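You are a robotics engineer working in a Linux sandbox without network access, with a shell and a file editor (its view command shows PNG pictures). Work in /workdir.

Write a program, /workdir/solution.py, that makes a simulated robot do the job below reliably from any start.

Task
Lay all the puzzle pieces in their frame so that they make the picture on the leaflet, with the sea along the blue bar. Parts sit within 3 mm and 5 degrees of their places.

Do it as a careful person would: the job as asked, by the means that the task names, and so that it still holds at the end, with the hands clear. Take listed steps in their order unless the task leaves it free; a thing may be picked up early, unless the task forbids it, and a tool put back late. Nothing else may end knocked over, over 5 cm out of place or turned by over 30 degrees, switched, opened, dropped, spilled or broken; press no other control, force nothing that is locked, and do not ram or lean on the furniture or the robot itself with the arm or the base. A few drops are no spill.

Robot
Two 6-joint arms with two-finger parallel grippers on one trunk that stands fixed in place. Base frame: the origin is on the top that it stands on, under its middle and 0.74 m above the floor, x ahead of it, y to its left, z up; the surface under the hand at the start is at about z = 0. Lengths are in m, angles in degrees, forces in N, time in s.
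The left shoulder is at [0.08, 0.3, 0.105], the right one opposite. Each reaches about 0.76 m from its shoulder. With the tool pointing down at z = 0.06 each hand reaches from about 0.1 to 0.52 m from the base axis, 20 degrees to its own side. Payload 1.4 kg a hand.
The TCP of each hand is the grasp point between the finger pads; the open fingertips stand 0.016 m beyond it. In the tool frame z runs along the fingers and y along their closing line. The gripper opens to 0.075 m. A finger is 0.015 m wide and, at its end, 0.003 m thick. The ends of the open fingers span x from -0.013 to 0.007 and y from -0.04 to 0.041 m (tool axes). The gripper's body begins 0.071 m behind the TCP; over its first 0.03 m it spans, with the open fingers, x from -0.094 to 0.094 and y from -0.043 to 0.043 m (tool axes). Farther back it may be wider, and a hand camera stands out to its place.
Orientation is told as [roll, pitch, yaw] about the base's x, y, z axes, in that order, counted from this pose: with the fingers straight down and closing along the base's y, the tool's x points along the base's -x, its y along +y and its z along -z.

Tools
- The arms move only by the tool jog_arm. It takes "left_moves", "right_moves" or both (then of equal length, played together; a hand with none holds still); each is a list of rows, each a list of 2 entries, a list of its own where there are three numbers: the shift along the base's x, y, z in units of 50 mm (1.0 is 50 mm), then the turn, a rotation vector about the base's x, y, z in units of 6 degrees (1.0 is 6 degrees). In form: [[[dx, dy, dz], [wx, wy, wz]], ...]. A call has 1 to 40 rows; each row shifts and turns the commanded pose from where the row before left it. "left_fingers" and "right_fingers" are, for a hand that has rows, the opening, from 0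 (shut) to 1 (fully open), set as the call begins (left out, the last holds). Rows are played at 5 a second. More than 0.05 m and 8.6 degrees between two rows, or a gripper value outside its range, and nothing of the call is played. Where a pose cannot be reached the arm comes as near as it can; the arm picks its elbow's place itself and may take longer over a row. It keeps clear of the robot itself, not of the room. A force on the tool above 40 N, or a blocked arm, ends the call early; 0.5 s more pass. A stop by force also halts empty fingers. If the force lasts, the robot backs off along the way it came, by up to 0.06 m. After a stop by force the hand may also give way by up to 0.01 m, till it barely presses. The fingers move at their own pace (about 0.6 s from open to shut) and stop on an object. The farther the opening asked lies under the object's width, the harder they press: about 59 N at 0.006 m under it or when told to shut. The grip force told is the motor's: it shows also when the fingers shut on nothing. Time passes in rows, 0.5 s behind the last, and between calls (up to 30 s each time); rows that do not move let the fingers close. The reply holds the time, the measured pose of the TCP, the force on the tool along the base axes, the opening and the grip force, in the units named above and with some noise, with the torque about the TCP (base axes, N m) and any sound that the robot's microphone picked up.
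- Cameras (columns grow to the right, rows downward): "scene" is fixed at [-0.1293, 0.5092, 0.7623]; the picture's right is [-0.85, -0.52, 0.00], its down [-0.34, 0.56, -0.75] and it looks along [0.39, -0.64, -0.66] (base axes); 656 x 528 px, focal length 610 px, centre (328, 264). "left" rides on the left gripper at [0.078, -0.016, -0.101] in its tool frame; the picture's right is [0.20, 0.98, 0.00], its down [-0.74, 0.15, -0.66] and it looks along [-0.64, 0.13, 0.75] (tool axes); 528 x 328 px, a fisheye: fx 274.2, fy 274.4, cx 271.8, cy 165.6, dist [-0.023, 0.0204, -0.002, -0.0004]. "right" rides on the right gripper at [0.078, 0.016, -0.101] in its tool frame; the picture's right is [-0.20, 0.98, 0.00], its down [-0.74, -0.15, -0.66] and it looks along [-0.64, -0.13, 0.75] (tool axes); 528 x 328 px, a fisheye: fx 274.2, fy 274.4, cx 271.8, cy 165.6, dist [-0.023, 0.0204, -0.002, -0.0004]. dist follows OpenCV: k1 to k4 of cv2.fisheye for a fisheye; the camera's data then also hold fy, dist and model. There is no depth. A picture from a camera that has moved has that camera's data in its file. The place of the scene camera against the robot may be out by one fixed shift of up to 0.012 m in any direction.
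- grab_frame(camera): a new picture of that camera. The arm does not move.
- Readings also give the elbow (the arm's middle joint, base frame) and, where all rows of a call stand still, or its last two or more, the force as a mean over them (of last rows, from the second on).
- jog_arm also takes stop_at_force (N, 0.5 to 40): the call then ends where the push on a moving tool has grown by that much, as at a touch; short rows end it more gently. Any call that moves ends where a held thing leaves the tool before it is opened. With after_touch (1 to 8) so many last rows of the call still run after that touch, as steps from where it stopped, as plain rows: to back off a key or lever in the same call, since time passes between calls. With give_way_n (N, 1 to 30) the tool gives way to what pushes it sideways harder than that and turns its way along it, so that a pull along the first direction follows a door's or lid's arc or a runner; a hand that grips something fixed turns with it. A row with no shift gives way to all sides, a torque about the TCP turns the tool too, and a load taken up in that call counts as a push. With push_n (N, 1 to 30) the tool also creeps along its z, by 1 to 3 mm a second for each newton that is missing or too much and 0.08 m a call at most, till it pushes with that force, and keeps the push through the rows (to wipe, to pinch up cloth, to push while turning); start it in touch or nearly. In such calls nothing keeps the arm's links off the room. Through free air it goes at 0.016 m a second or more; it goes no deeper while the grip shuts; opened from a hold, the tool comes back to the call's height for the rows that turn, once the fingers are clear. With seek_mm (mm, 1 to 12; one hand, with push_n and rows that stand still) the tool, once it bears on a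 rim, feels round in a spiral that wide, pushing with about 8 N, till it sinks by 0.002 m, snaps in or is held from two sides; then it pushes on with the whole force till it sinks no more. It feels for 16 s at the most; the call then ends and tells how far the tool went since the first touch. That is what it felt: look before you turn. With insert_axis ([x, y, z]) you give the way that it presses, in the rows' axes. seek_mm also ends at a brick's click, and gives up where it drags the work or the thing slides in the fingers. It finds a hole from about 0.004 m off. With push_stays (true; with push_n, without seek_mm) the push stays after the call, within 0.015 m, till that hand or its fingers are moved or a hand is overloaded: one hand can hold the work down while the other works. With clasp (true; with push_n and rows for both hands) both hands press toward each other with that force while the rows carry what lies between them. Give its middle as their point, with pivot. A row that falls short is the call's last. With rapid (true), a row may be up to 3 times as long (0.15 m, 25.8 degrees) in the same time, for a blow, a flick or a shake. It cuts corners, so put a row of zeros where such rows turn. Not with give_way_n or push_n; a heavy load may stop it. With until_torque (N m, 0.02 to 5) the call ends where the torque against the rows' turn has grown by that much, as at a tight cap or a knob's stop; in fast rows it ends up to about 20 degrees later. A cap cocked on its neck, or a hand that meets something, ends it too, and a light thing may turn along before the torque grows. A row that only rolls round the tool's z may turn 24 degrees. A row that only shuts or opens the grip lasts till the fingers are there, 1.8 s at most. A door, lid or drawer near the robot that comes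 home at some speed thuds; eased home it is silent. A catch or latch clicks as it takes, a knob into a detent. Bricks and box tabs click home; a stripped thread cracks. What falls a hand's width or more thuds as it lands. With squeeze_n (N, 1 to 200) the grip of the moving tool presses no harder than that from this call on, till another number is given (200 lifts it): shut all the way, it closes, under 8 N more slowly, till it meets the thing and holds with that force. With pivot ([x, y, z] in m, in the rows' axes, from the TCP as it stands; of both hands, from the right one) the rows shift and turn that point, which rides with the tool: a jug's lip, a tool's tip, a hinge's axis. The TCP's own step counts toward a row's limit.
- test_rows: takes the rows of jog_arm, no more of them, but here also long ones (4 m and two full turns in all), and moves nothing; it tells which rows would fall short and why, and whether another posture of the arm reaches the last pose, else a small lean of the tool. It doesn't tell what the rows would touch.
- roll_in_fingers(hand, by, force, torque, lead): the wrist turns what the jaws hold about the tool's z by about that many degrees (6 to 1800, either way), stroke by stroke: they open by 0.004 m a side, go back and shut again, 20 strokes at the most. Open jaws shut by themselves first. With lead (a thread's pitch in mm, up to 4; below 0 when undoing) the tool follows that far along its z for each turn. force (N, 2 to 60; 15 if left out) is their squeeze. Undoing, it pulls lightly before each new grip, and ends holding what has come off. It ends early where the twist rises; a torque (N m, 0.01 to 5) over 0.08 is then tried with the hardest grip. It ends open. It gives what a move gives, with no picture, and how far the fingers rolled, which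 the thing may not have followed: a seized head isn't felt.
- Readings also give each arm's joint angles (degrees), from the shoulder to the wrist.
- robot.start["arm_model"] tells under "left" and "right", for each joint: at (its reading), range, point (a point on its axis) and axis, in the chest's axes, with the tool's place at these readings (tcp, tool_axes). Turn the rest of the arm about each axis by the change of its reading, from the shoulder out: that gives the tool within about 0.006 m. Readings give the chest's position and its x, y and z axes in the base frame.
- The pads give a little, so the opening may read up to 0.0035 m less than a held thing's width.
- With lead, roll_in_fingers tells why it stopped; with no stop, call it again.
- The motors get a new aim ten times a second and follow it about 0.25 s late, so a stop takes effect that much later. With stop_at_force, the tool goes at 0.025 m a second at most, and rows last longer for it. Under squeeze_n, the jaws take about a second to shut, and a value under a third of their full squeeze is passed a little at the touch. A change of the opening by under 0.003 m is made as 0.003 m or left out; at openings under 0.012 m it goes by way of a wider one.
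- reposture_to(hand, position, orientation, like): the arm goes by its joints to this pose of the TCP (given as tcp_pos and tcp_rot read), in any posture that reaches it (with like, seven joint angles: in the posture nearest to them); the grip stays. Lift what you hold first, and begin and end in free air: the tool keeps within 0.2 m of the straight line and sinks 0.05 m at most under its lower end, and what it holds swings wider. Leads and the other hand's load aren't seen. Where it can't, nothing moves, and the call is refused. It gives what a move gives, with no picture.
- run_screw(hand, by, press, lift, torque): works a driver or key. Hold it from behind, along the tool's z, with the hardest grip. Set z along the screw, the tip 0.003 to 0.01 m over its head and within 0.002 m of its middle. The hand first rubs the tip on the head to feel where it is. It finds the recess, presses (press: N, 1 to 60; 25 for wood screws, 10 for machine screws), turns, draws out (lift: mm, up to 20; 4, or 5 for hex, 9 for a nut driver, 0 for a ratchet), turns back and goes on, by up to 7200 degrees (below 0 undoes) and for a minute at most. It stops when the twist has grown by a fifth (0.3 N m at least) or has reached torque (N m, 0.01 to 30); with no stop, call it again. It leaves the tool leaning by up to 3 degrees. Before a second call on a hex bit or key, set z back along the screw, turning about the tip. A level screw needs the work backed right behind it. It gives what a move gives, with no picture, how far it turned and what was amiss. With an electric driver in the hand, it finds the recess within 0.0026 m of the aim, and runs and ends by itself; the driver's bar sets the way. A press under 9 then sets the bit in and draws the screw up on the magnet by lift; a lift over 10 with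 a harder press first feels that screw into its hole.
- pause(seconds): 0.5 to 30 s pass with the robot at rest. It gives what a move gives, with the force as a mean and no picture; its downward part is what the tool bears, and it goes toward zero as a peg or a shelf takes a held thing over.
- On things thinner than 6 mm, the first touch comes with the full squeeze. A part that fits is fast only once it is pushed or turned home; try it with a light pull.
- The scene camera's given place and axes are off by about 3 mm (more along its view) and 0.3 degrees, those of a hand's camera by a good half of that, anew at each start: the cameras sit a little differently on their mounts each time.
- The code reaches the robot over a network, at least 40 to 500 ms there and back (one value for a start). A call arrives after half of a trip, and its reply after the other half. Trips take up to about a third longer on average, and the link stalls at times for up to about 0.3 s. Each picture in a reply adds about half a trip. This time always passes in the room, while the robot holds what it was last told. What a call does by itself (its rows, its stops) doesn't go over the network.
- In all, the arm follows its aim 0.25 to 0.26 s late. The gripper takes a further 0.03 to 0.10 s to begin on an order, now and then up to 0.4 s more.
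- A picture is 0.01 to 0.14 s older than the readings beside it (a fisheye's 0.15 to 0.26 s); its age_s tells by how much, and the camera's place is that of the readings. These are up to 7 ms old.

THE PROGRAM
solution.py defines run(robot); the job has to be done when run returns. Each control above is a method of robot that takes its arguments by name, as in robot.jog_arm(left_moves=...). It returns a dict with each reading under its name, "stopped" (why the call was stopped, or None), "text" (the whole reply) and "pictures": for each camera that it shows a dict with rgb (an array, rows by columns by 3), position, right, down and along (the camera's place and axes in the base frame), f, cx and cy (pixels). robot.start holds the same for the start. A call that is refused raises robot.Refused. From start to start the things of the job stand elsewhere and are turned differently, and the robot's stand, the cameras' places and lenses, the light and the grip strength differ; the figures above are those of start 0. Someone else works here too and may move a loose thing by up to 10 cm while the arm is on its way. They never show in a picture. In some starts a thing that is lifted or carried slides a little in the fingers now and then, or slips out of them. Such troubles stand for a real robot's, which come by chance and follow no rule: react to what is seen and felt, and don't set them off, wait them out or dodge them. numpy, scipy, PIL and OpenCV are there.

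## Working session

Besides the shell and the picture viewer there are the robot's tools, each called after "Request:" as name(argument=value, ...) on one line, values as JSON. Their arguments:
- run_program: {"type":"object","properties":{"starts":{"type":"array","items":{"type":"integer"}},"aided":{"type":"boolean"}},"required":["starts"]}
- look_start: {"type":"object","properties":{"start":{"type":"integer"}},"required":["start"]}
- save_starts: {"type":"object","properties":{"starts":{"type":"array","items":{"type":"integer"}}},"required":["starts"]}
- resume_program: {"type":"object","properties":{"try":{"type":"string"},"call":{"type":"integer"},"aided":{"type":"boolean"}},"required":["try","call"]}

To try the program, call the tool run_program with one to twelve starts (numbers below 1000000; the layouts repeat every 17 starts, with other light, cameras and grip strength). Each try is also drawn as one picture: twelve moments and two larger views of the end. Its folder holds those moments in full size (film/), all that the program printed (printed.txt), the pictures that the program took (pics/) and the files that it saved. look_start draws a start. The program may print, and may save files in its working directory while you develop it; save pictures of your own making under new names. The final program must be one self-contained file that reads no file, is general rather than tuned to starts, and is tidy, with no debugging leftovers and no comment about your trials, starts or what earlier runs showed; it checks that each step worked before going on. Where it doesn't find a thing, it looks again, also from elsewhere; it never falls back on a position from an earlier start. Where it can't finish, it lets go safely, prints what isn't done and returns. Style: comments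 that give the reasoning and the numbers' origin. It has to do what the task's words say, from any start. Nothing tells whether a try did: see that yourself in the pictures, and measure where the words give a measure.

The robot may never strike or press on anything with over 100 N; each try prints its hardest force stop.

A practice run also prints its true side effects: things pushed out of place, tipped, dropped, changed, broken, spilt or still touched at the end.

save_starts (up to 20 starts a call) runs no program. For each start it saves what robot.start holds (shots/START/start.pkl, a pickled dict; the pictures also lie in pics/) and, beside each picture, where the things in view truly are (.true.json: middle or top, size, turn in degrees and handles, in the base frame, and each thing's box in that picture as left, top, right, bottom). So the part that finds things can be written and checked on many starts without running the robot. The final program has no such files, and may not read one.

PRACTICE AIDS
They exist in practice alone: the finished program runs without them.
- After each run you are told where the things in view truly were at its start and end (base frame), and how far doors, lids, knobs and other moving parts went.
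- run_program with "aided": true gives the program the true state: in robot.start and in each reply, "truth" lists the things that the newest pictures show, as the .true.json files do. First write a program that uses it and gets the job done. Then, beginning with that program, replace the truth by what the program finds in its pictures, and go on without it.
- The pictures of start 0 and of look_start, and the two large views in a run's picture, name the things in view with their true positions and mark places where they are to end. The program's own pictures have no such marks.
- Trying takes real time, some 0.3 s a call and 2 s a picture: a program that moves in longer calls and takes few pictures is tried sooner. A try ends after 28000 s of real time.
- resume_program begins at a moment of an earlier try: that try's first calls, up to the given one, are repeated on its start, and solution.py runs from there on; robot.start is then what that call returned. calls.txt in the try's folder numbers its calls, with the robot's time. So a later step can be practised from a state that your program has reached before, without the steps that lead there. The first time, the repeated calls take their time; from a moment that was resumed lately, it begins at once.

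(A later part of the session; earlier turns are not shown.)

View /workdir/dev/sheet0.png

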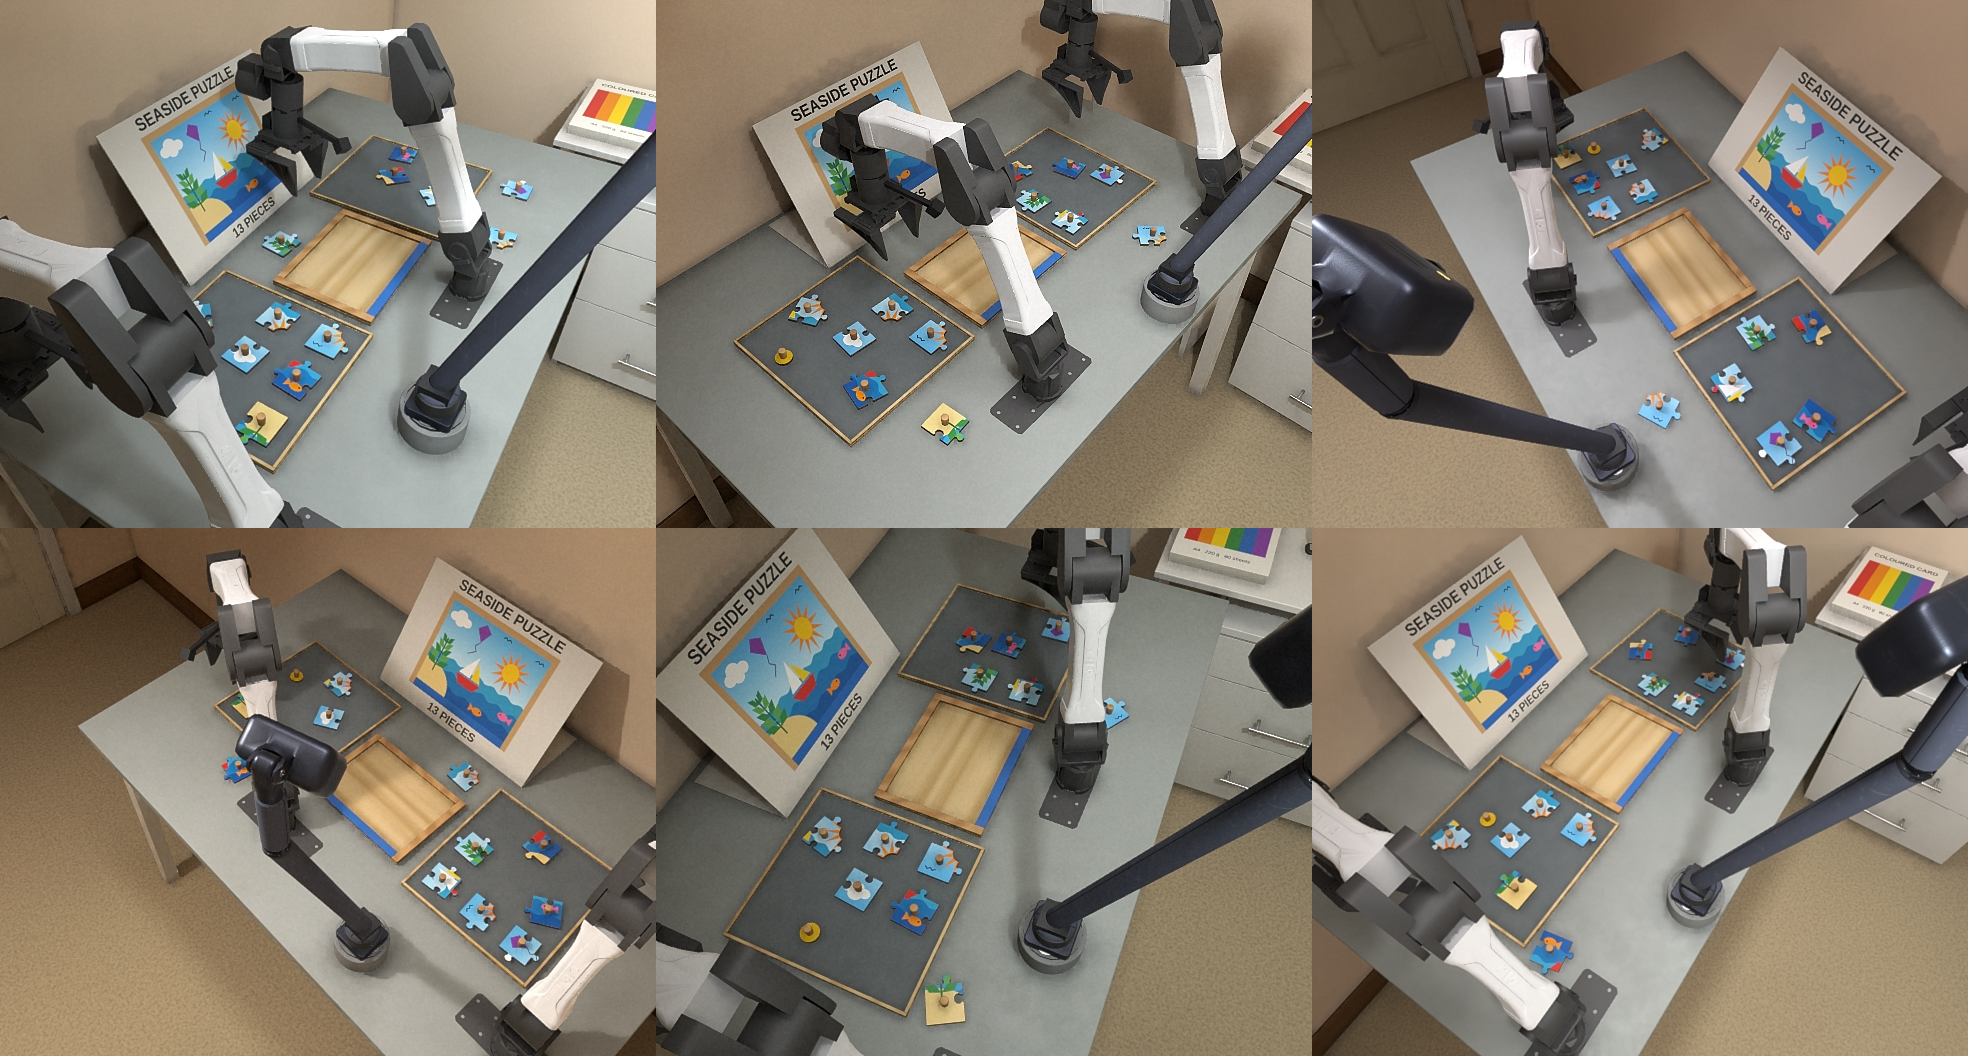

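View /workdir/dev/sheet1.png

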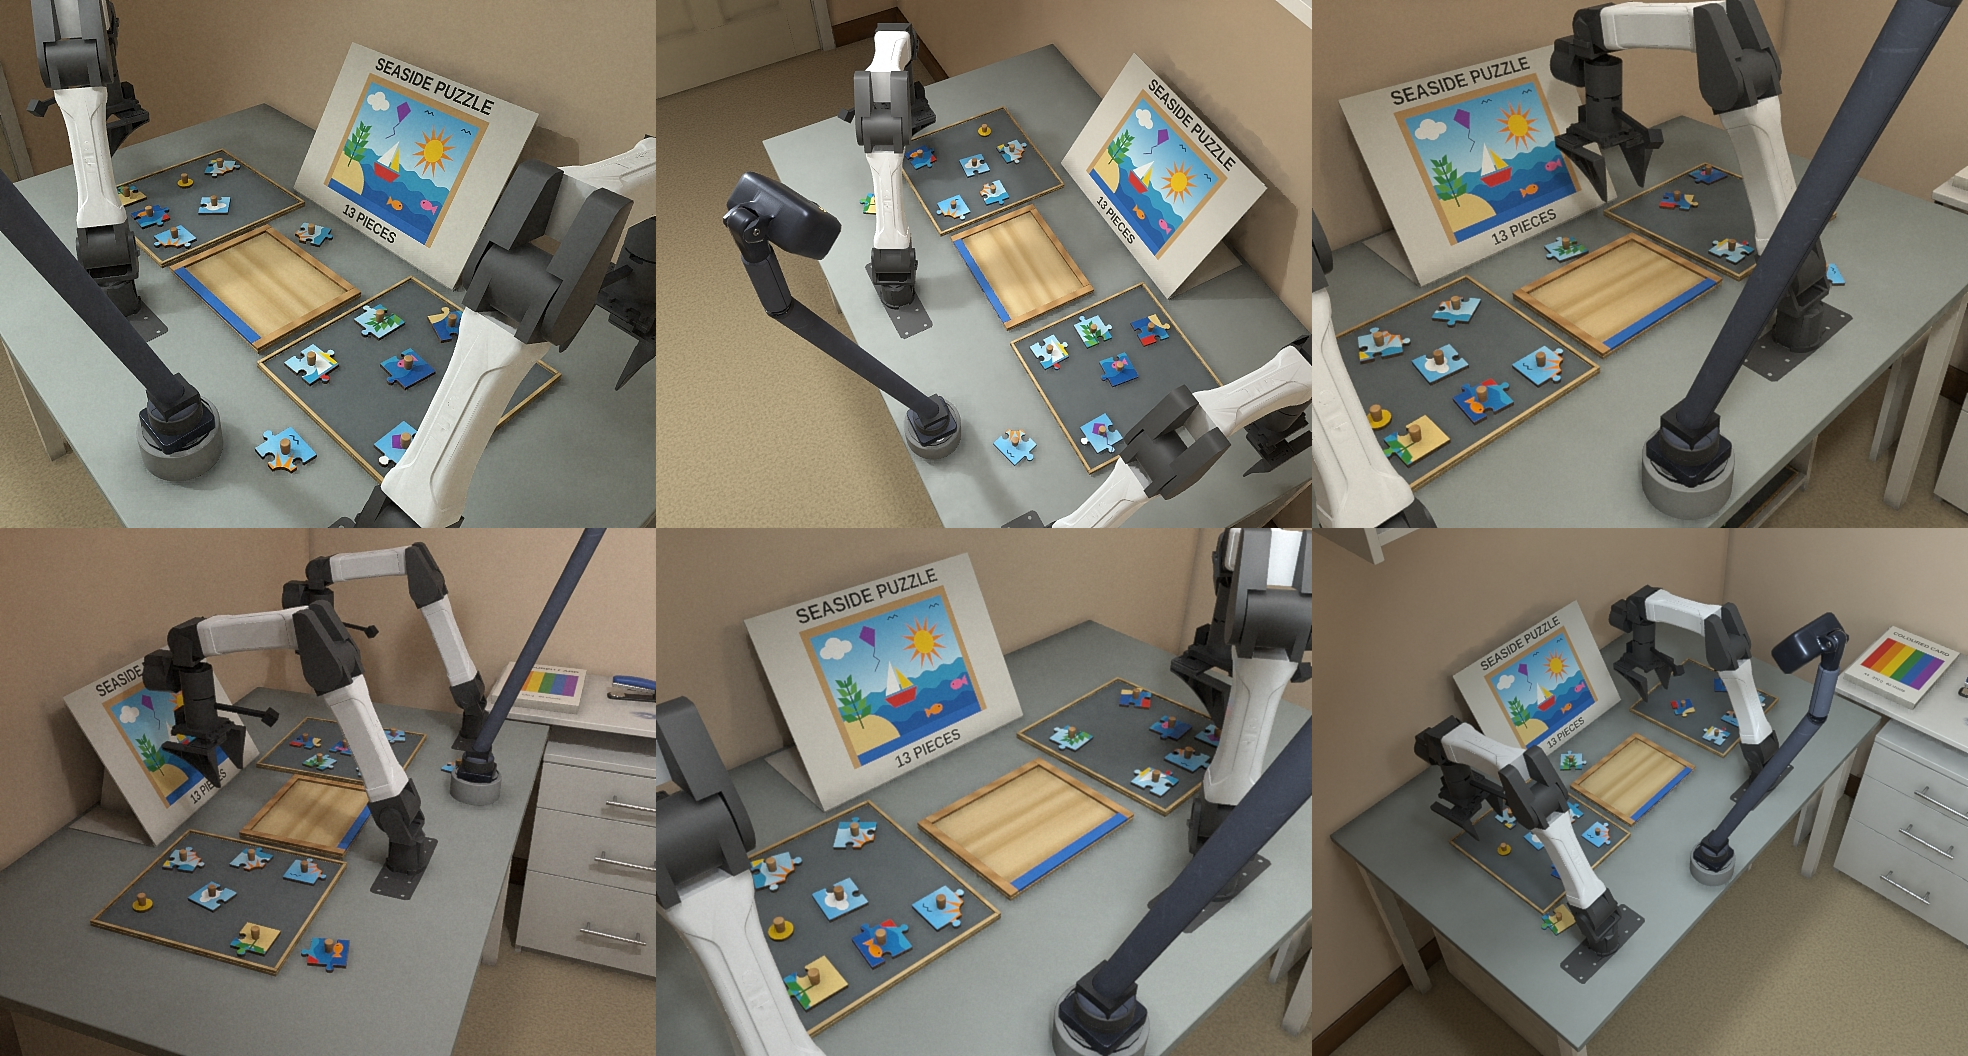

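View /workdir/dev/sheet2.png

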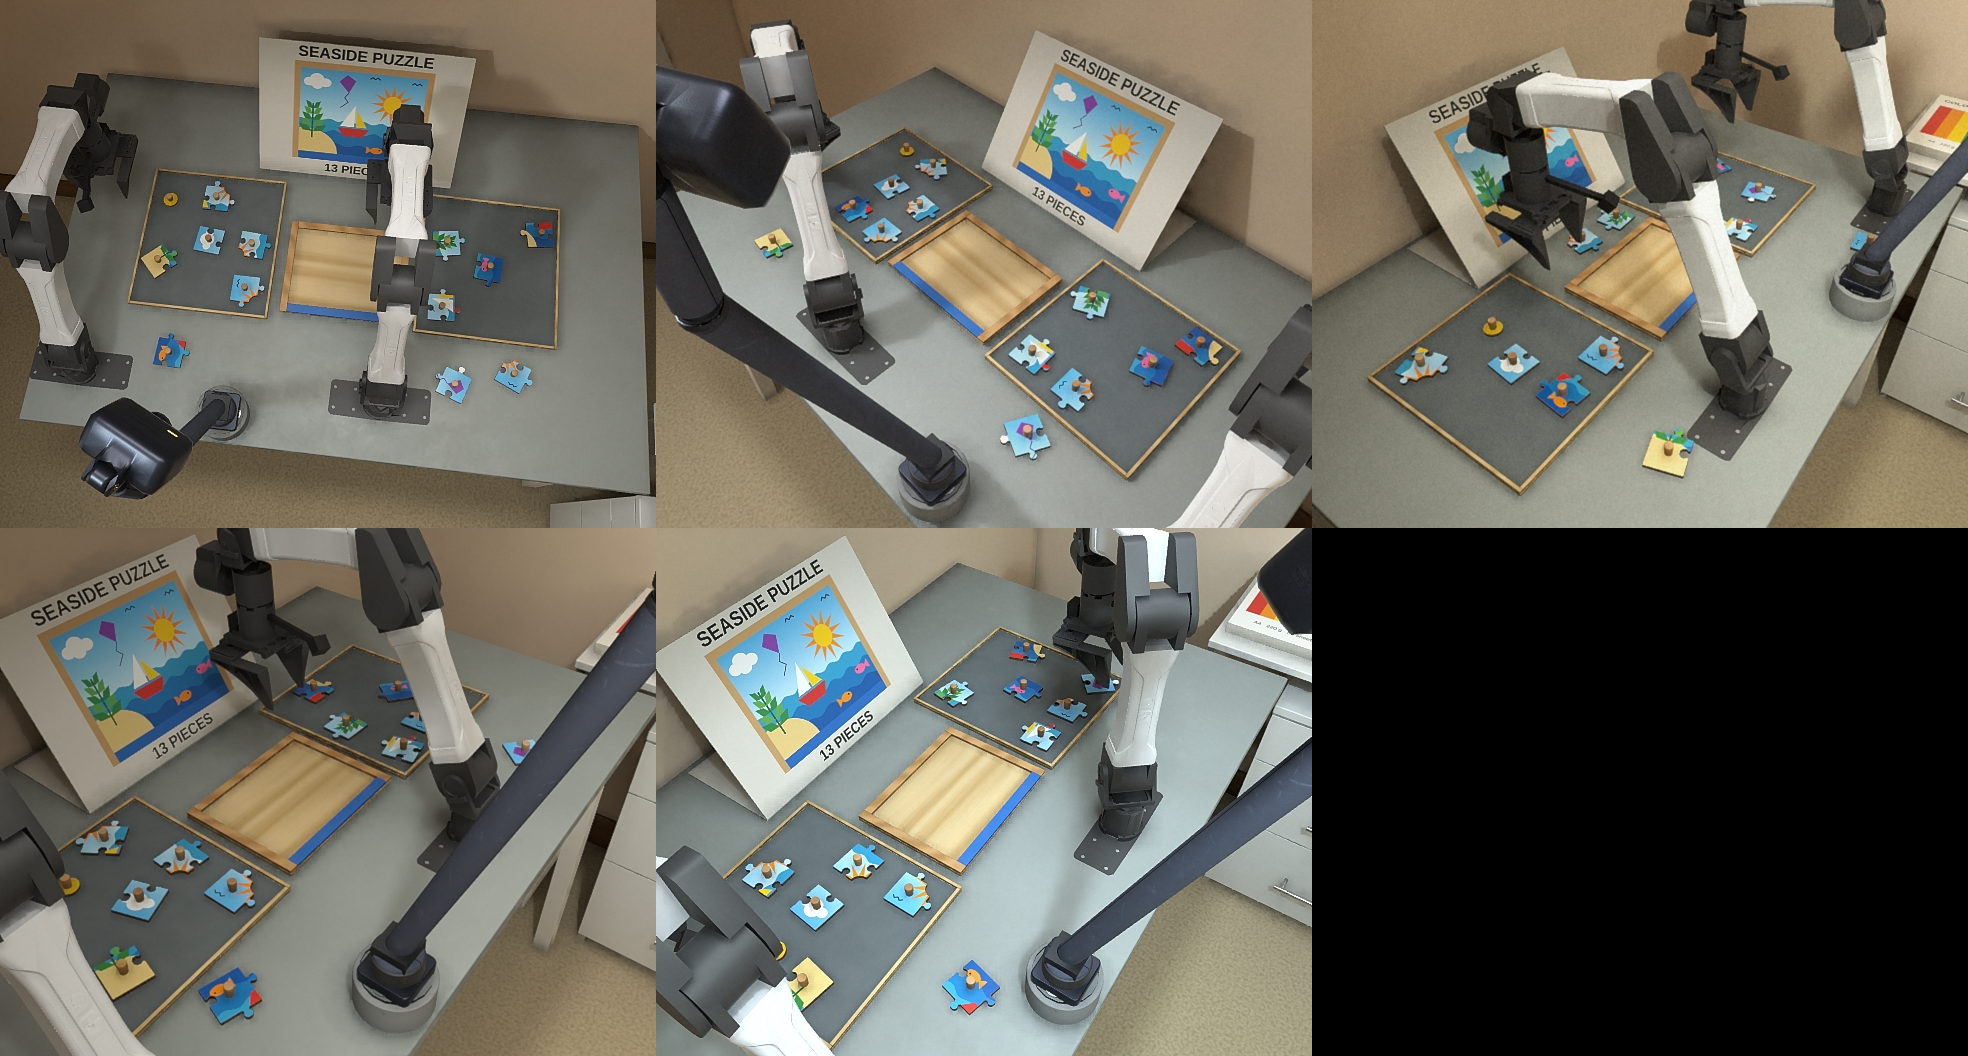

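```bash
cd /workdir; python3 -c "
import json
for i in range(17):
    t=json.load(open(f'shots/{i}/pics/000_scene.true.json'))['things']
    print('---',i)
    for x in t: print('  ',x['name'][:18].ljust(18),x['centre'],x['size'],x['yaw'],x['tilt'],x['foot_top_z'][0],{k:v for k,v in x.items() if k not in('name','centre','size','yaw','tilt','foot_top_z','box')} or '')
"
```

```text
--- 0
   puzzle frame       [0.266, -0.25, 0.007] [0.254, 0.201, 0.014] -90.0 0 0.0 
   puzzle piece       [0.208, 0.139, 0.018] [0.055, 0.068, 0.024] -1.0 0 0.006 
   puzzle piece       [0.337, -0.542, 0.018] [0.068, 0.055, 0.024] -133.0 0 0.006 
   puzzle piece       [0.213, 0.034, 0.018] [0.067, 0.067, 0.024] 175.0 0 0.006 
   puzzle piece       [0.355, -0.644, 0.018] [0.067, 0.055, 0.024] 99.0 0 0.006 
   puzzle piece       [0.423, -0.232, 0.012] [0.067, 0.067, 0.024] -96.0 0 0.0 
   puzzle piece       [0.221, -0.53, 0.018] [0.067, 0.067, 0.024] -46.0 0 0.006 
   puzzle piece       [0.436, 0.021, 0.018] [0.067, 0.068, 0.024] -45.0 0 0.006 
   puzzle piece       [0.306, -0.058, 0.018] [0.055, 0.067, 0.024] -4.0 0 0.006 
   puzzle piece       [0.306, 0.04, 0.018] [0.055, 0.055, 0.024] -6.0 0 0.006 
   puzzle piece       [0.086, -0.651, 0.012] [0.068, 0.067, 0.024] 93.0 0 0.0 
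   puzzle piece       [0.063, -0.462, 0.012] [0.068, 0.055, 0.024] -176.0 0 0.0 
   puzzle piece       [0.202, -0.058, 0.018] [0.067, 0.067, 0.024] 0.0 0 0.006 
   round sun piece    [0.314, 0.136, 0.018] [0.031, 0.031, 0.024] 16.0 0 0.006 
   puzzle leaflet     [0.586, -0.25, 0.133] [0.42, 0.193, 0.265] -90.0 0 0.0 
   first puzzle tray  [0.306, 0.04, 0.006] [0.29, 0.31, 0.011] -90.0 0 0.0 
--- 1
   puzzle frame       [0.316, 0.15, 0.007] [0.254, 0.201, 0.014] -90.0 0 0.0 
   puzzle piece       [0.123, 0.464, 0.012] [0.055, 0.068, 0.024] 94.0 0 0.0 
   puzzle piece       [0.457, -0.117, 0.018] [0.068, 0.055, 0.024] 78.0 0 0.006 
   puzzle piece       [0.274, 0.499, 0.018] [0.067, 0.067, 0.024] 165.0 0 0.006 
   puzzle piece       [0.382, -0.201, 0.018] [0.067, 0.055, 0.024] -170.0 0 0.006 
   puzzle piece       [0.371, -0.053, 0.018] [0.067, 0.067, 0.024] -4.0 0 0.006 
   puzzle piece       [0.273, -0.062, 0.018] [0.067, 0.067, 0.024] 1.0 0 0.006 
   puzzle piece       [0.473, 0.451, 0.018] [0.067, 0.068, 0.024] -156.0 0 0.006 
   puzzle piece       [0.365, 0.349, 0.018] [0.055, 0.067, 0.024] -4.0 0 0.006 
   puzzle piece       [0.366, 0.446, 0.018] [0.055, 0.055, 0.024] -6.0 0 0.006 
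   puzzle piece       [0.293, -0.244, 0.018] [0.068, 0.067, 0.024] 1.0 0 0.006 
   puzzle piece       [0.125, -0.134, 0.012] [0.068, 0.055, 0.024] -140.0 0 0.0 
   puzzle piece       [0.262, 0.349, 0.018] [0.067, 0.067, 0.024] 0.0 0 0.006 
   round sun piece    [0.425, 0.554, 0.018] [0.031, 0.031, 0.024] 35.0 0 0.006 
   second puzzle tray [0.363, -0.15, 0.006] [0.29, 0.31, 0.011] -91.0 0 0.0 
   first puzzle tray  [0.366, 0.446, 0.006] [0.29, 0.31, 0.011] -90.0 0 0.0 
--- 2
   puzzle frame       [0.316, 0.25, 0.007] [0.254, 0.201, 0.014] -90.0 0 0.0 
   puzzle piece       [0.265, 0.659, 0.018] [0.055, 0.068, 0.024] -1.0 0 0.006 
   puzzle piece       [0.454, -0.001, 0.018] [0.068, 0.055, 0.024] 81.0 0 0.006 
   puzzle piece       [0.269, 0.554, 0.018] [0.067, 0.067, 0.024] 174.0 0 0.006 
   puzzle piece       [0.338, -0.14, 0.018] [0.067, 0.055, 0.024] 107.0 0 0.006 
   puzzle piece       [0.362, 0.058, 0.018] [0.067, 0.067, 0.024] -3.0 0 0.006 
   puzzle piece       [0.249, -0.009, 0.018] [0.067, 0.067, 0.024] -92.0 0 0.006 
   puzzle piece       [0.464, 0.596, 0.018] [0.067, 0.068, 0.024] 99.0 0 0.006 
   puzzle piece       [0.36, 0.461, 0.018] [0.055, 0.067, 0.024] -5.0 0 0.006 
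   puzzle piece       [0.361, 0.559, 0.018] [0.055, 0.055, 0.024] -6.0 0 0.006 
   puzzle piece       [0.252, -0.138, 0.018] [0.068, 0.067, 0.024] 2.0 0 0.006 
   puzzle piece       [0.123, 0.024, 0.012] [0.068, 0.055, 0.024] 119.0 0 0.0 
   puzzle piece       [0.256, 0.462, 0.018] [0.067, 0.067, 0.024] -1.0 0 0.006 
   round sun piece    [0.333, 0.639, 0.018] [0.031, 0.031, 0.024] -61.0 0 0.006 
   first puzzle tray  [0.361, 0.559, 0.006] [0.29, 0.31, 0.011] -91.0 0 0.0 
   second puzzle tray [0.356, -0.04, 0.006] [0.29, 0.31, 0.011] -90.0 0 0.0 
--- 3
   puzzle frame       [0.266, 0.2, 0.007] [0.254, 0.201, 0.014] -90.0 0 0.0 
   puzzle piece       [0.208, 0.589, 0.018] [0.055, 0.068, 0.024] -1.0 0 0.006 
   puzzle piece       [0.395, -0.095, 0.018] [0.068, 0.055, 0.024] -2.0 0 0.006 
   puzzle piece       [0.081, 0.468, 0.012] [0.067, 0.067, 0.024] -9.0 0 0.0 
   puzzle piece       [0.294, -0.182, 0.018] [0.067, 0.055, 0.024] -58.0 0 0.006 
   puzzle piece       [0.306, -0.001, 0.018] [0.067, 0.067, 0.024] 0.0 0 0.006 
   puzzle piece       [0.208, -0.017, 0.018] [0.067, 0.067, 0.024] 5.0 0 0.006 
   puzzle piece       [0.411, 0.484, 0.018] [0.067, 0.068, 0.024] -91.0 0 0.006 
   puzzle piece       [0.425, 0.128, 0.012] [0.055, 0.067, 0.024] 176.0 0 0.0 
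   puzzle piece       [0.318, 0.433, 0.018] [0.055, 0.055, 0.024] 29.0 0 0.006 
   puzzle piece       [0.204, -0.202, 0.018] [0.068, 0.067, 0.024] 5.0 0 0.006 
   puzzle piece       [0.199, -0.104, 0.018] [0.068, 0.055, 0.024] 4.0 0 0.006 
   puzzle piece       [0.202, 0.392, 0.018] [0.067, 0.067, 0.024] 0.0 0 0.006 
   round sun piece    [0.347, 0.575, 0.018] [0.031, 0.031, 0.024] -75.0 0 0.006 
   first puzzle tray  [0.306, 0.49, 0.006] [0.29, 0.31, 0.011] -90.0 0 0.0 
   second puzzle tray [0.304, -0.099, 0.006] [0.29, 0.31, 0.011] -88.0 0 0.0 
--- 4
   puzzle frame       [0.266, -0.25, 0.007] [0.254, 0.201, 0.014] -90.0 0 0.0 
   puzzle piece       [0.112, 0.141, 0.012] [0.055, 0.068, 0.024] -151.0 0 0.0 
   puzzle piece       [0.359, -0.531, 0.018] [0.068, 0.055, 0.024] -98.0 0 0.006 
   puzzle piece       [0.213, 0.034, 0.018] [0.067, 0.067, 0.024] 175.0 0 0.006 
   puzzle piece       [0.286, -0.558, 0.018] [0.067, 0.055, 0.024] 88.0 0 0.006 
   puzzle piece       [0.312, -0.442, 0.018] [0.067, 0.067, 0.024] -3.0 0 0.006 
   puzzle piece       [0.214, -0.454, 0.018] [0.067, 0.067, 0.024] 3.0 0 0.006 
   puzzle piece       [0.397, -0.027, 0.018] [0.067, 0.068, 0.024] 166.0 0 0.006 
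   puzzle piece       [0.306, -0.058, 0.018] [0.055, 0.067, 0.024] -4.0 0 0.006 
   puzzle piece       [0.306, 0.04, 0.018] [0.055, 0.055, 0.024] -6.0 0 0.006 
   puzzle piece       [0.202, -0.638, 0.018] [0.068, 0.067, 0.024] 2.0 0 0.006 
   puzzle piece       [0.044, -0.469, 0.012] [0.068, 0.055, 0.024] 58.0 0 0.0 
   puzzle piece       [0.202, -0.058, 0.018] [0.067, 0.067, 0.024] 0.0 0 0.006 
   round sun piece    [0.34, 0.131, 0.018] [0.031, 0.031, 0.024] -78.0 0 0.006 
   second puzzle tray [0.306, -0.54, 0.006] [0.29, 0.31, 0.011] -90.0 0 0.0 
   first puzzle tray  [0.306, 0.04, 0.006] [0.29, 0.31, 0.011] -90.0 0 0.0 
--- 5
   puzzle frame       [0.316, -0.2, 0.007] [0.254, 0.201, 0.014] -90.0 0 0.0 
   puzzle piece       [0.287, 0.162, 0.018] [0.055, 0.068, 0.024] -91.0 0 0.006 
   puzzle piece       [0.438, -0.492, 0.018] [0.068, 0.055, 0.024] 119.0 0 0.006 
   puzzle piece       [0.153, 0.217, 0.012] [0.067, 0.067, 0.024] 11.0 0 0.0 
   puzzle piece       [0.365, -0.595, 0.018] [0.067, 0.055, 0.024] -74.0 0 0.006 
   puzzle piece       [0.353, -0.404, 0.018] [0.067, 0.067, 0.024] -7.0 0 0.006 
   puzzle piece       [0.254, -0.407, 0.018] [0.067, 0.067, 0.024] -1.0 0 0.006 
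   puzzle piece       [0.451, 0.155, 0.018] [0.067, 0.068, 0.024] 84.0 0 0.006 
   puzzle piece       [0.356, -0.008, 0.018] [0.055, 0.067, 0.024] -4.0 0 0.006 
   puzzle piece       [0.356, 0.09, 0.018] [0.055, 0.055, 0.024] -6.0 0 0.006 
   puzzle piece       [0.228, -0.59, 0.018] [0.068, 0.067, 0.024] -2.0 0 0.006 
   puzzle piece       [0.235, -0.493, 0.018] [0.068, 0.055, 0.024] -3.0 0 0.006 
   puzzle piece       [0.252, -0.008, 0.018] [0.067, 0.067, 0.024] 0.0 0 0.006 
   round sun piece    [0.423, 0.08, 0.018] [0.031, 0.031, 0.024] -39.0 0 0.006 
   second puzzle tray [0.339, -0.5, 0.006] [0.29, 0.31, 0.011] -94.0 0 0.0 
   first puzzle tray  [0.356, 0.09, 0.006] [0.29, 0.31, 0.011] -90.0 0 0.0 
--- 6
   puzzle frame       [0.266, 0.2, 0.007] [0.254, 0.201, 0.014] -90.0 0 0.0 
   puzzle piece       [0.217, 0.59, 0.018] [0.055, 0.068, 0.024] 0.0 0 0.006 
   puzzle piece       [0.421, -0.064, 0.018] [0.068, 0.055, 0.024] -116.0 0 0.006 
   puzzle piece       [0.223, 0.485, 0.018] [0.067, 0.067, 0.024] 175.0 0 0.006 
   puzzle piece       [0.3, -0.089, 0.018] [0.067, 0.055, 0.024] -6.0 0 0.006 
   puzzle piece       [0.337, 0.012, 0.018] [0.067, 0.067, 0.024] 90.0 0 0.006 
   puzzle piece       [0.214, -0.004, 0.018] [0.067, 0.067, 0.024] 3.0 0 0.006 
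   puzzle piece       [0.42, 0.558, 0.018] [0.067, 0.068, 0.024] -134.0 0 0.006 
   puzzle piece       [0.419, 0.256, 0.012] [0.055, 0.067, 0.024] 27.0 0 0.0 
   puzzle piece       [0.33, 0.447, 0.018] [0.055, 0.055, 0.024] 141.0 0 0.006 
   puzzle piece       [0.202, -0.188, 0.018] [0.068, 0.067, 0.024] 2.0 0 0.006 
   puzzle piece       [0.093, -0.084, 0.012] [0.068, 0.055, 0.024] -92.0 0 0.0 
   puzzle piece       [0.212, 0.394, 0.018] [0.067, 0.067, 0.024] 0.0 0 0.006 
   round sun piece    [0.33, 0.557, 0.018] [0.031, 0.031, 0.024] 156.0 0 0.006 
   first puzzle tray  [0.315, 0.492, 0.006] [0.29, 0.31, 0.011] -90.0 0 0.0 
   second puzzle tray [0.306, -0.09, 0.006] [0.29, 0.31, 0.011] -90.0 0 0.0 
--- 7
   puzzle frame       [0.316, 0.25, 0.007] [0.254, 0.201, 0.014] -90.0 0 0.0 
   puzzle piece       [0.109, 0.543, 0.012] [0.055, 0.068, 0.024] 57.0 0 0.0 
   puzzle piece       [0.47, -0.006, 0.018] [0.068, 0.055, 0.024] 174.0 0 0.006 
   puzzle piece       [0.262, 0.615, 0.018] [0.067, 0.067, 0.024] -175.0 0 0.006 
   puzzle piece       [0.357, -0.049, 0.018] [0.067, 0.055, 0.024] -6.0 0 0.006 
   puzzle piece       [0.369, 0.048, 0.018] [0.067, 0.067, 0.024] -3.0 0 0.006 
   puzzle piece       [0.271, 0.037, 0.018] [0.067, 0.067, 0.024] 3.0 0 0.006 
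   puzzle piece       [0.461, 0.534, 0.018] [0.067, 0.068, 0.024] -91.0 0 0.006 
   puzzle piece       [0.356, 0.442, 0.018] [0.055, 0.067, 0.024] -4.0 0 0.006 
   puzzle piece       [0.356, 0.54, 0.018] [0.055, 0.055, 0.024] -6.0 0 0.006 
   puzzle piece       [0.258, -0.147, 0.018] [0.068, 0.067, 0.024] 2.0 0 0.006 
   puzzle piece       [0.121, -0.093, 0.012] [0.068, 0.055, 0.024] 106.0 0 0.0 
   puzzle piece       [0.252, 0.442, 0.018] [0.067, 0.067, 0.024] 0.0 0 0.006 
   round sun piece    [0.427, 0.627, 0.018] [0.031, 0.031, 0.024] -144.0 0 0.006 
   first puzzle tray  [0.356, 0.54, 0.006] [0.29, 0.31, 0.011] -90.0 0 0.0 
   second puzzle tray [0.363, -0.049, 0.006] [0.29, 0.31, 0.011] -90.0 0 0.0 
--- 8
   puzzle frame       [0.316, -0.2, 0.007] [0.254, 0.201, 0.014] -90.0 0 0.0 
   puzzle piece       [0.258, 0.189, 0.018] [0.055, 0.068, 0.024] -1.0 0 0.006 
   puzzle piece       [0.437, -0.474, 0.018] [0.068, 0.055, 0.024] 31.0 0 0.006 
   puzzle piece       [0.263, 0.084, 0.018] [0.067, 0.067, 0.024] 175.0 0 0.006 
   puzzle piece       [0.474, -0.591, 0.018] [0.067, 0.055, 0.024] -94.0 0 0.006 
   puzzle piece       [0.473, -0.216, 0.012] [0.067, 0.067, 0.024] -11.0 0 0.0 
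   puzzle piece       [0.267, -0.41, 0.018] [0.067, 0.067, 0.024] 4.0 0 0.006 
   puzzle piece       [0.451, 0.119, 0.018] [0.067, 0.068, 0.024] -114.0 0 0.006 
   puzzle piece       [0.441, 0.012, 0.018] [0.055, 0.067, 0.024] -144.0 0 0.006 
   puzzle piece       [0.356, 0.09, 0.018] [0.055, 0.055, 0.024] -6.0 0 0.006 
   puzzle piece       [0.257, -0.595, 0.018] [0.068, 0.067, 0.024] 3.0 0 0.006 
   puzzle piece       [0.123, -0.463, 0.012] [0.068, 0.055, 0.024] 139.0 0 0.0 
   puzzle piece       [0.252, -0.008, 0.018] [0.067, 0.067, 0.024] 0.0 0 0.006 
   round sun piece    [0.32, 0.198, 0.018] [0.031, 0.031, 0.024] -26.0 0 0.006 
   first puzzle tray  [0.356, 0.09, 0.006] [0.29, 0.31, 0.011] -90.0 0 0.0 
   second puzzle tray [0.36, -0.495, 0.006] [0.29, 0.31, 0.011] -89.0 0 0.0 
--- 9
   puzzle frame       [0.266, 0.2, 0.007] [0.254, 0.201, 0.014] -90.0 0 0.0 
   puzzle piece       [0.208, 0.589, 0.018] [0.055, 0.068, 0.024] -1.0 0 0.006 
   puzzle piece       [0.406, -0.094, 0.018] [0.068, 0.055, 0.024] -4.0 0 0.006 
   puzzle piece       [0.104, 0.572, 0.012] [0.067, 0.067, 0.024] -75.0 0 0.0 
   puzzle piece       [0.309, -0.094, 0.018] [0.067, 0.055, 0.024] -6.0 0 0.006 
   puzzle piece       [0.334, -0.009, 0.018] [0.067, 0.067, 0.024] 166.0 0 0.006 
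   puzzle piece       [0.409, 0.434, 0.018] [0.067, 0.068, 0.024] -172.0 0 0.006 
   puzzle piece       [0.306, 0.392, 0.018] [0.055, 0.067, 0.024] -4.0 0 0.006 
   puzzle piece       [0.318, 0.513, 0.018] [0.055, 0.055, 0.024] -104.0 0 0.006 
   puzzle piece       [0.237, -0.192, 0.018] [0.068, 0.067, 0.024] -162.0 0 0.006 
   puzzle piece       [0.049, -0.098, 0.012] [0.068, 0.055, 0.024] -14.0 0 0.0 
   puzzle piece       [0.202, 0.392, 0.018] [0.067, 0.067, 0.024] 0.0 0 0.006 
   round sun piece    [0.408, 0.573, 0.018] [0.031, 0.031, 0.024] 128.0 0 0.006 
   puzzle leaflet     [0.586, 0.2, 0.133] [0.42, 0.193, 0.265] -90.0 0 0.0 
   second puzzle tray [0.315, -0.095, 0.006] [0.29, 0.31, 0.011] -90.0 0 0.0 
   first puzzle tray  [0.306, 0.49, 0.006] [0.29, 0.31, 0.011] -90.0 0 0.0 
--- 10
   puzzle frame       [0.316, -0.2, 0.007] [0.254, 0.201, 0.014] -90.0 0 0.0 
   puzzle piece       [0.267, 0.197, 0.018] [0.055, 0.068, 0.024] -2.0 0 0.006 
   puzzle piece       [0.438, -0.606, 0.018] [0.068, 0.055, 0.024] 125.0 0 0.006 
   puzzle piece       [0.27, 0.092, 0.018] [0.067, 0.067, 0.024] 173.0 0 0.006 
   puzzle piece       [0.328, -0.562, 0.018] [0.067, 0.055, 0.024] -82.0 0 0.006 
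   puzzle piece       [0.428, -0.406, 0.018] [0.067, 0.067, 0.024] 8.0 0 0.006 
   puzzle piece       [0.255, -0.424, 0.018] [0.067, 0.067, 0.024] 6.0 0 0.006 
   puzzle piece       [0.462, 0.13, 0.018] [0.067, 0.068, 0.024] 162.0 0 0.006 
   puzzle piece       [0.461, 0.005, 0.018] [0.055, 0.067, 0.024] 48.0 0 0.006 
   puzzle piece       [0.363, 0.096, 0.018] [0.055, 0.055, 0.024] -7.0 0 0.006 
   puzzle piece       [0.252, -0.609, 0.018] [0.068, 0.067, 0.024] 5.0 0 0.006 
   puzzle piece       [0.246, -0.511, 0.018] [0.068, 0.055, 0.024] 4.0 0 0.006 
   puzzle piece       [0.256, 0.001, 0.018] [0.067, 0.067, 0.024] -2.0 0 0.006 
   round sun piece    [0.365, 0.18, 0.018] [0.031, 0.031, 0.024] -92.0 0 0.006 
   second puzzle tray [0.351, -0.506, 0.006] [0.29, 0.31, 0.011] -87.0 0 0.0 
   first puzzle tray  [0.363, 0.096, 0.006] [0.29, 0.31, 0.011] -92.0 0 0.0 
--- 11
   puzzle frame       [0.316, -0.1, 0.007] [0.254, 0.201, 0.014] -90.0 0 0.0 
   puzzle piece       [0.169, 0.327, 0.012] [0.055, 0.068, 0.024] -12.0 0 0.0 
   puzzle piece       [0.379, -0.389, 0.018] [0.068, 0.055, 0.024] -37.0 0 0.006 
   puzzle piece       [0.247, 0.214, 0.018] [0.067, 0.067, 0.024] -169.0 0 0.006 
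   puzzle piece       [0.356, -0.548, 0.018] [0.067, 0.055, 0.024] 129.0 0 0.006 
   puzzle piece       [0.477, -0.05, 0.012] [0.067, 0.067, 0.024] -138.0 0 0.0 
   puzzle piece       [0.251, -0.362, 0.018] [0.067, 0.067, 0.024] 6.0 0 0.006 
   puzzle piece       [0.461, 0.184, 0.018] [0.067, 0.068, 0.024] -91.0 0 0.006 
   puzzle piece       [0.356, 0.092, 0.018] [0.055, 0.067, 0.024] -4.0 0 0.006 
   puzzle piece       [0.356, 0.19, 0.018] [0.055, 0.055, 0.024] -6.0 0 0.006 
   puzzle piece       [0.248, -0.547, 0.018] [0.068, 0.067, 0.024] 5.0 0 0.006 
   puzzle piece       [0.243, -0.449, 0.018] [0.068, 0.055, 0.024] 4.0 0 0.006 
   puzzle piece       [0.252, 0.092, 0.018] [0.067, 0.067, 0.024] 0.0 0 0.006 
   round sun piece    [0.392, 0.27, 0.018] [0.031, 0.031, 0.024] -175.0 0 0.006 
   first puzzle tray  [0.356, 0.19, 0.006] [0.29, 0.31, 0.011] -90.0 0 0.0 
   second puzzle tray [0.347, -0.444, 0.006] [0.29, 0.31, 0.011] -87.0 0 0.0 
--- 12
   puzzle frame       [0.32, -0.206, 0.007] [0.254, 0.201, 0.014] -90.0 0 0.0 
   puzzle piece       [0.303, 0.182, 0.018] [0.055, 0.068, 0.024] -137.0 0 0.006 
   puzzle piece       [0.448, -0.598, 0.018] [0.068, 0.055, 0.024] -82.0 0 0.006 
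   puzzle piece       [0.115, 0.123, 0.012] [0.067, 0.067, 0.024] 177.0 0 0.0 
   puzzle piece       [0.356, -0.499, 0.018] [0.067, 0.055, 0.024] -6.0 0 0.006 
   puzzle piece       [0.402, -0.415, 0.018] [0.067, 0.067, 0.024] -172.0 0 0.006 
   puzzle piece       [0.271, -0.412, 0.018] [0.067, 0.067, 0.024] 2.0 0 0.006 
   puzzle piece       [0.461, 0.084, 0.018] [0.067, 0.068, 0.024] -91.0 0 0.006 
   puzzle piece       [0.356, -0.008, 0.018] [0.055, 0.067, 0.024] -4.0 0 0.006 
   puzzle piece       [0.356, 0.09, 0.018] [0.055, 0.055, 0.024] -6.0 0 0.006 
   puzzle piece       [0.118, -0.439, 0.012] [0.068, 0.067, 0.024] 160.0 0 0.0 
   puzzle piece       [0.141, -0.564, 0.012] [0.068, 0.055, 0.024] 65.0 0 0.0 
   puzzle piece       [0.252, -0.008, 0.018] [0.067, 0.067, 0.024] 0.0 0 0.006 
   round sun piece    [0.44, 0.189, 0.018] [0.031, 0.031, 0.024] 96.0 0 0.006 
   first puzzle tray  [0.356, 0.09, 0.006] [0.29, 0.31, 0.011] -90.0 0 0.0 
   second puzzle tray [0.361, -0.5, 0.006] [0.29, 0.31, 0.011] -91.0 0 0.0 
--- 13
   puzzle frame       [0.316, 0.25, 0.007] [0.254, 0.201, 0.014] -90.0 0 0.0 
   puzzle piece       [0.093, 0.568, 0.012] [0.055, 0.068, 0.024] 173.0 0 0.0 
   puzzle piece       [0.468, -0.137, 0.018] [0.068, 0.055, 0.024] 86.0 0 0.006 
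   puzzle piece       [0.263, 0.534, 0.018] [0.067, 0.067, 0.024] 175.0 0 0.006 
   puzzle piece       [0.374, -0.1, 0.018] [0.067, 0.055, 0.024] 15.0 0 0.006 
   puzzle piece       [0.407, 0.057, 0.018] [0.067, 0.067, 0.024] 116.0 0 0.006 
   puzzle piece       [0.264, 0.046, 0.018] [0.067, 0.067, 0.024] 3.0 0 0.006 
   puzzle piece       [0.451, 0.525, 0.018] [0.067, 0.068, 0.024] 142.0 0 0.006 
   puzzle piece       [0.356, 0.442, 0.018] [0.055, 0.067, 0.024] -4.0 0 0.006 
   puzzle piece       [0.356, 0.54, 0.018] [0.055, 0.055, 0.024] -6.0 0 0.006 
   puzzle piece       [0.141, -0.04, 0.012] [0.068, 0.067, 0.024] -27.0 0 0.0 
   puzzle piece       [0.251, -0.04, 0.018] [0.068, 0.055, 0.024] 2.0 0 0.006 
   puzzle piece       [0.252, 0.442, 0.018] [0.067, 0.067, 0.024] 0.0 0 0.006 
   round sun piece    [0.455, 0.61, 0.018] [0.031, 0.031, 0.024] -68.0 0 0.006 
   first puzzle tray  [0.356, 0.54, 0.006] [0.29, 0.31, 0.011] -90.0 0 0.0 
   second puzzle tray [0.356, -0.04, 0.006] [0.29, 0.31, 0.011] -90.0 0 0.0 
--- 14
   puzzle frame       [0.316, 0.15, 0.007] [0.254, 0.201, 0.014] -90.0 0 0.0 
   puzzle piece       [0.098, 0.43, 0.012] [0.055, 0.068, 0.024] -162.0 0 0.0 
   puzzle piece       [0.42, -0.11, 0.018] [0.068, 0.055, 0.024] -24.0 0 0.006 
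   puzzle piece       [0.274, 0.442, 0.018] [0.067, 0.067, 0.024] 175.0 0 0.006 
   puzzle piece       [0.418, -0.222, 0.018] [0.067, 0.055, 0.024] 158.0 0 0.006 
   puzzle piece       [0.48, 0.062, 0.012] [0.067, 0.067, 0.024] 3.0 0 0.0 
   puzzle piece       [0.264, -0.054, 0.018] [0.067, 0.067, 0.024] 3.0 0 0.006 
   puzzle piece       [0.467, 0.535, 0.018] [0.067, 0.068, 0.024] 104.0 0 0.006 
   puzzle piece       [0.476, 0.152, 0.012] [0.055, 0.067, 0.024] -103.0 0 0.0 
   puzzle piece       [0.367, 0.448, 0.018] [0.055, 0.055, 0.024] -6.0 0 0.006 
   puzzle piece       [0.282, -0.18, 0.018] [0.068, 0.067, 0.024] -80.0 0 0.006 
   puzzle piece       [0.04, -0.151, 0.012] [0.068, 0.055, 0.024] -84.0 0 0.0 
   puzzle piece       [0.263, 0.351, 0.018] [0.067, 0.067, 0.024] 0.0 0 0.006 
   round sun piece    [0.445, 0.415, 0.018] [0.031, 0.031, 0.024] -94.0 0 0.006 
   first puzzle tray  [0.367, 0.448, 0.006] [0.29, 0.31, 0.011] -90.0 0 0.0 
   second puzzle tray [0.356, -0.14, 0.006] [0.29, 0.31, 0.011] -90.0 0 0.0 
--- 15
   puzzle frame       [0.316, -0.2, 0.007] [0.254, 0.201, 0.014] -90.0 0 0.0 
   puzzle piece       [0.281, 0.171, 0.018] [0.055, 0.068, 0.024] -105.0 0 0.006 
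   puzzle piece       [0.468, -0.459, 0.018] [0.068, 0.055, 0.024] 87.0 0 0.006 
   puzzle piece       [0.147, 0.114, 0.012] [0.067, 0.067, 0.024] 73.0 0 0.0 
   puzzle piece       [0.347, -0.539, 0.018] [0.067, 0.055, 0.024] -128.0 0 0.006 
   puzzle piece       [0.362, -0.392, 0.018] [0.067, 0.067, 0.024] -3.0 0 0.006 
   puzzle piece       [0.248, -0.406, 0.018] [0.067, 0.067, 0.024] 11.0 0 0.006 
   puzzle piece       [0.48, 0.036, 0.018] [0.067, 0.068, 0.024] -56.0 0 0.006 
   puzzle piece       [0.356, -0.008, 0.018] [0.055, 0.067, 0.024] -4.0 0 0.006 
   puzzle piece       [0.345, 0.084, 0.018] [0.055, 0.055, 0.024] 18.0 0 0.006 
   puzzle piece       [0.069, -0.522, 0.012] [0.068, 0.067, 0.024] -41.0 0 0.0 
   puzzle piece       [0.251, -0.49, 0.018] [0.068, 0.055, 0.024] 2.0 0 0.006 
   puzzle piece       [0.252, -0.008, 0.018] [0.067, 0.067, 0.024] 0.0 0 0.006 
   round sun piece    [0.441, 0.126, 0.018] [0.031, 0.031, 0.024] 92.0 0 0.006 
   first puzzle tray  [0.356, 0.09, 0.006] [0.29, 0.31, 0.011] -90.0 0 0.0 
   second puzzle tray [0.356, -0.49, 0.006] [0.29, 0.31, 0.011] -90.0 0 0.0 
--- 16
   puzzle frame       [0.316, -0.2, 0.007] [0.254, 0.201, 0.014] -90.0 0 0.0 
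   puzzle piece       [0.289, 0.195, 0.018] [0.055, 0.068, 0.024] -8.0 0 0.006 
   puzzle piece       [0.412, -0.6, 0.018] [0.068, 0.055, 0.024] 17.0 0 0.006 
   puzzle piece       [0.099, 0.073, 0.012] [0.067, 0.067, 0.024] -14.0 0 0.0 
   puzzle piece       [0.356, -0.494, 0.018] [0.067, 0.055, 0.024] -8.0 0 0.006 
   puzzle piece       [0.459, -0.414, 0.018] [0.067, 0.067, 0.024] 168.0 0 0.006 
   puzzle piece       [0.273, -0.405, 0.018] [0.067, 0.067, 0.024] 1.0 0 0.006 
   puzzle piece       [0.461, 0.084, 0.018] [0.067, 0.068, 0.024] -91.0 0 0.006 
   puzzle piece       [0.356, -0.008, 0.018] [0.055, 0.067, 0.024] -4.0 0 0.006 
   puzzle piece       [0.356, 0.09, 0.018] [0.055, 0.055, 0.024] -6.0 0 0.006 
   puzzle piece       [0.248, -0.598, 0.018] [0.068, 0.067, 0.024] 41.0 0 0.006 
   puzzle piece       [0.258, -0.491, 0.018] [0.068, 0.055, 0.024] 0.0 0 0.006 
   puzzle piece       [0.252, -0.008, 0.018] [0.067, 0.067, 0.024] 0.0 0 0.006 
   round sun piece    [0.356, 0.175, 0.018] [0.031, 0.031, 0.024] -90.0 0 0.006 
   second puzzle tray [0.362, -0.494, 0.006] [0.29, 0.31, 0.011] -92.0 0 0.0 
   first puzzle tray  [0.356, 0.09, 0.006] [0.29, 0.31, 0.011] -90.0 0 0.0 
```

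```bash
cd /workdir; cat > dev/rec.py <<'EOF'
import pickle, time, numpy as np
from scipy.spatial.transform import Rotation as Rot
class Rec:
    def __init__(s, robot):
        s.r=robot; s.start=robot.start; s.Refused=robot.Refused
        s.f=open('log.pkl','wb'); pickle.dump(('start',{},robot.start),s.f); s.last=robot.start
    def note(s,*a):
        pickle.dump(('note',a,None),s.f); s.f.flush()
    def __getattr__(s,n):
        fn=getattr(s.r,n)
        def g(**k):
            o=fn(**k); pickle.dump((n,k,o),s.f); s.f.flush()
            if 'left_tcp_pos' in o: s.last=o
            return o
        return g
class A:
    def __init__(s,r,side):
        s.r=r; s.side=side; s.p=np.array(r.start[side+'_tcp_pos']); s.R=Rot.from_euler('xyz',r.start[side+'_tcp_rot'],degrees=True)
    def go(s,p,rpy=(0,0,0),step=0.03,hold=0,**k):
        p=np.array(p,float); R=Rot.from_euler('xyz',rpy,degrees=True)
        d=p-s.p; w=(R*s.R.inv()).as_rotvec(degrees=True)
        n=int(max(1,np.ceil(np.linalg.norm(d)/step),np.ceil(np.linalg.norm(w)/8)))
        rows=[[list(d/n/0.05),list(w/n/6)]]*n+[[[0,0,0],[0,0,0]]]*hold
        if 'f' in k: k[s.side+'_fingers']=k.pop('f')
        o=s.r.jog_arm(**{s.side+'_moves':rows},**k); s.p=p; s.R=R
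        s.r.note('cmd',s.side,p,rpy)
        print(s.side,'t',o['clock'],'cmd',np.round(p*1000,1),rpy,'err',np.round((np.array(o[s.side+'_tcp_pos'])-p)*1000,1),o[s.side+'_tcp_rot'],'F',o[s.side+'_ft_force'],'w',o[s.side+'_gripper_width'],o['stopped'])
        return o
    def pic(s): return s.r.grab_frame(camera=s.side)
EOF
cat dev/rec.py > solution.py; cat >> solution.py <<'EOF'
def run(robot):
    r=Rec(robot); a=A(r,'right'); l=A(r,'left')
    o=a.go([0.33,-0.27,0.2]); print(o['text']); print(list(o.keys()), list(o['pictures'].keys()))
    o=a.pic(); print(o['text']); print(list(o.keys())); print(o.get('truth'))
    for i in range(3): a.go([0.33,-0.27,0.2])
    for p,rpy in [([0.33,-0.25,0.12],(0,0,0)),([0.27,-0.25,0.15],(0,25,0)),([0.30,-0.25,0.06],(0,0,0)),([0.27,-0.2,0.1],(0,0,60)),([0.27,-0.3,0.1],(0,0,-60)),([0.27,-0.17,0.1],(0,0,100)),([0.27,-0.33,0.1],(0,0,-100)),([0.30,-0.25,0.05],(0,0,0))]:
        a.go(p,rpy,hold=2); a.pic()
    p=np.array([0.30,-0.25,0.05])
    for ax in range(3):
        for d in [1]*6+[-1]*10+[1]*4:
            p[ax]+=d*0.001; a.go(p); a.pic()
    r.grab_frame(camera='scene')
    a.go([0.27,-0.15,0.12])
    for p,rpy in [([0.22,-0.058,0.07],(0,0,50)),([0.32,-0.058,0.07],(0,0,40)),([0.23,0.04,0.07],(0,0,60)),([0.32,0.05,0.07],(0,0,50))]:
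        a.go(p,rpy,hold=2); a.pic()
EOF
```

```text
(no output)
```

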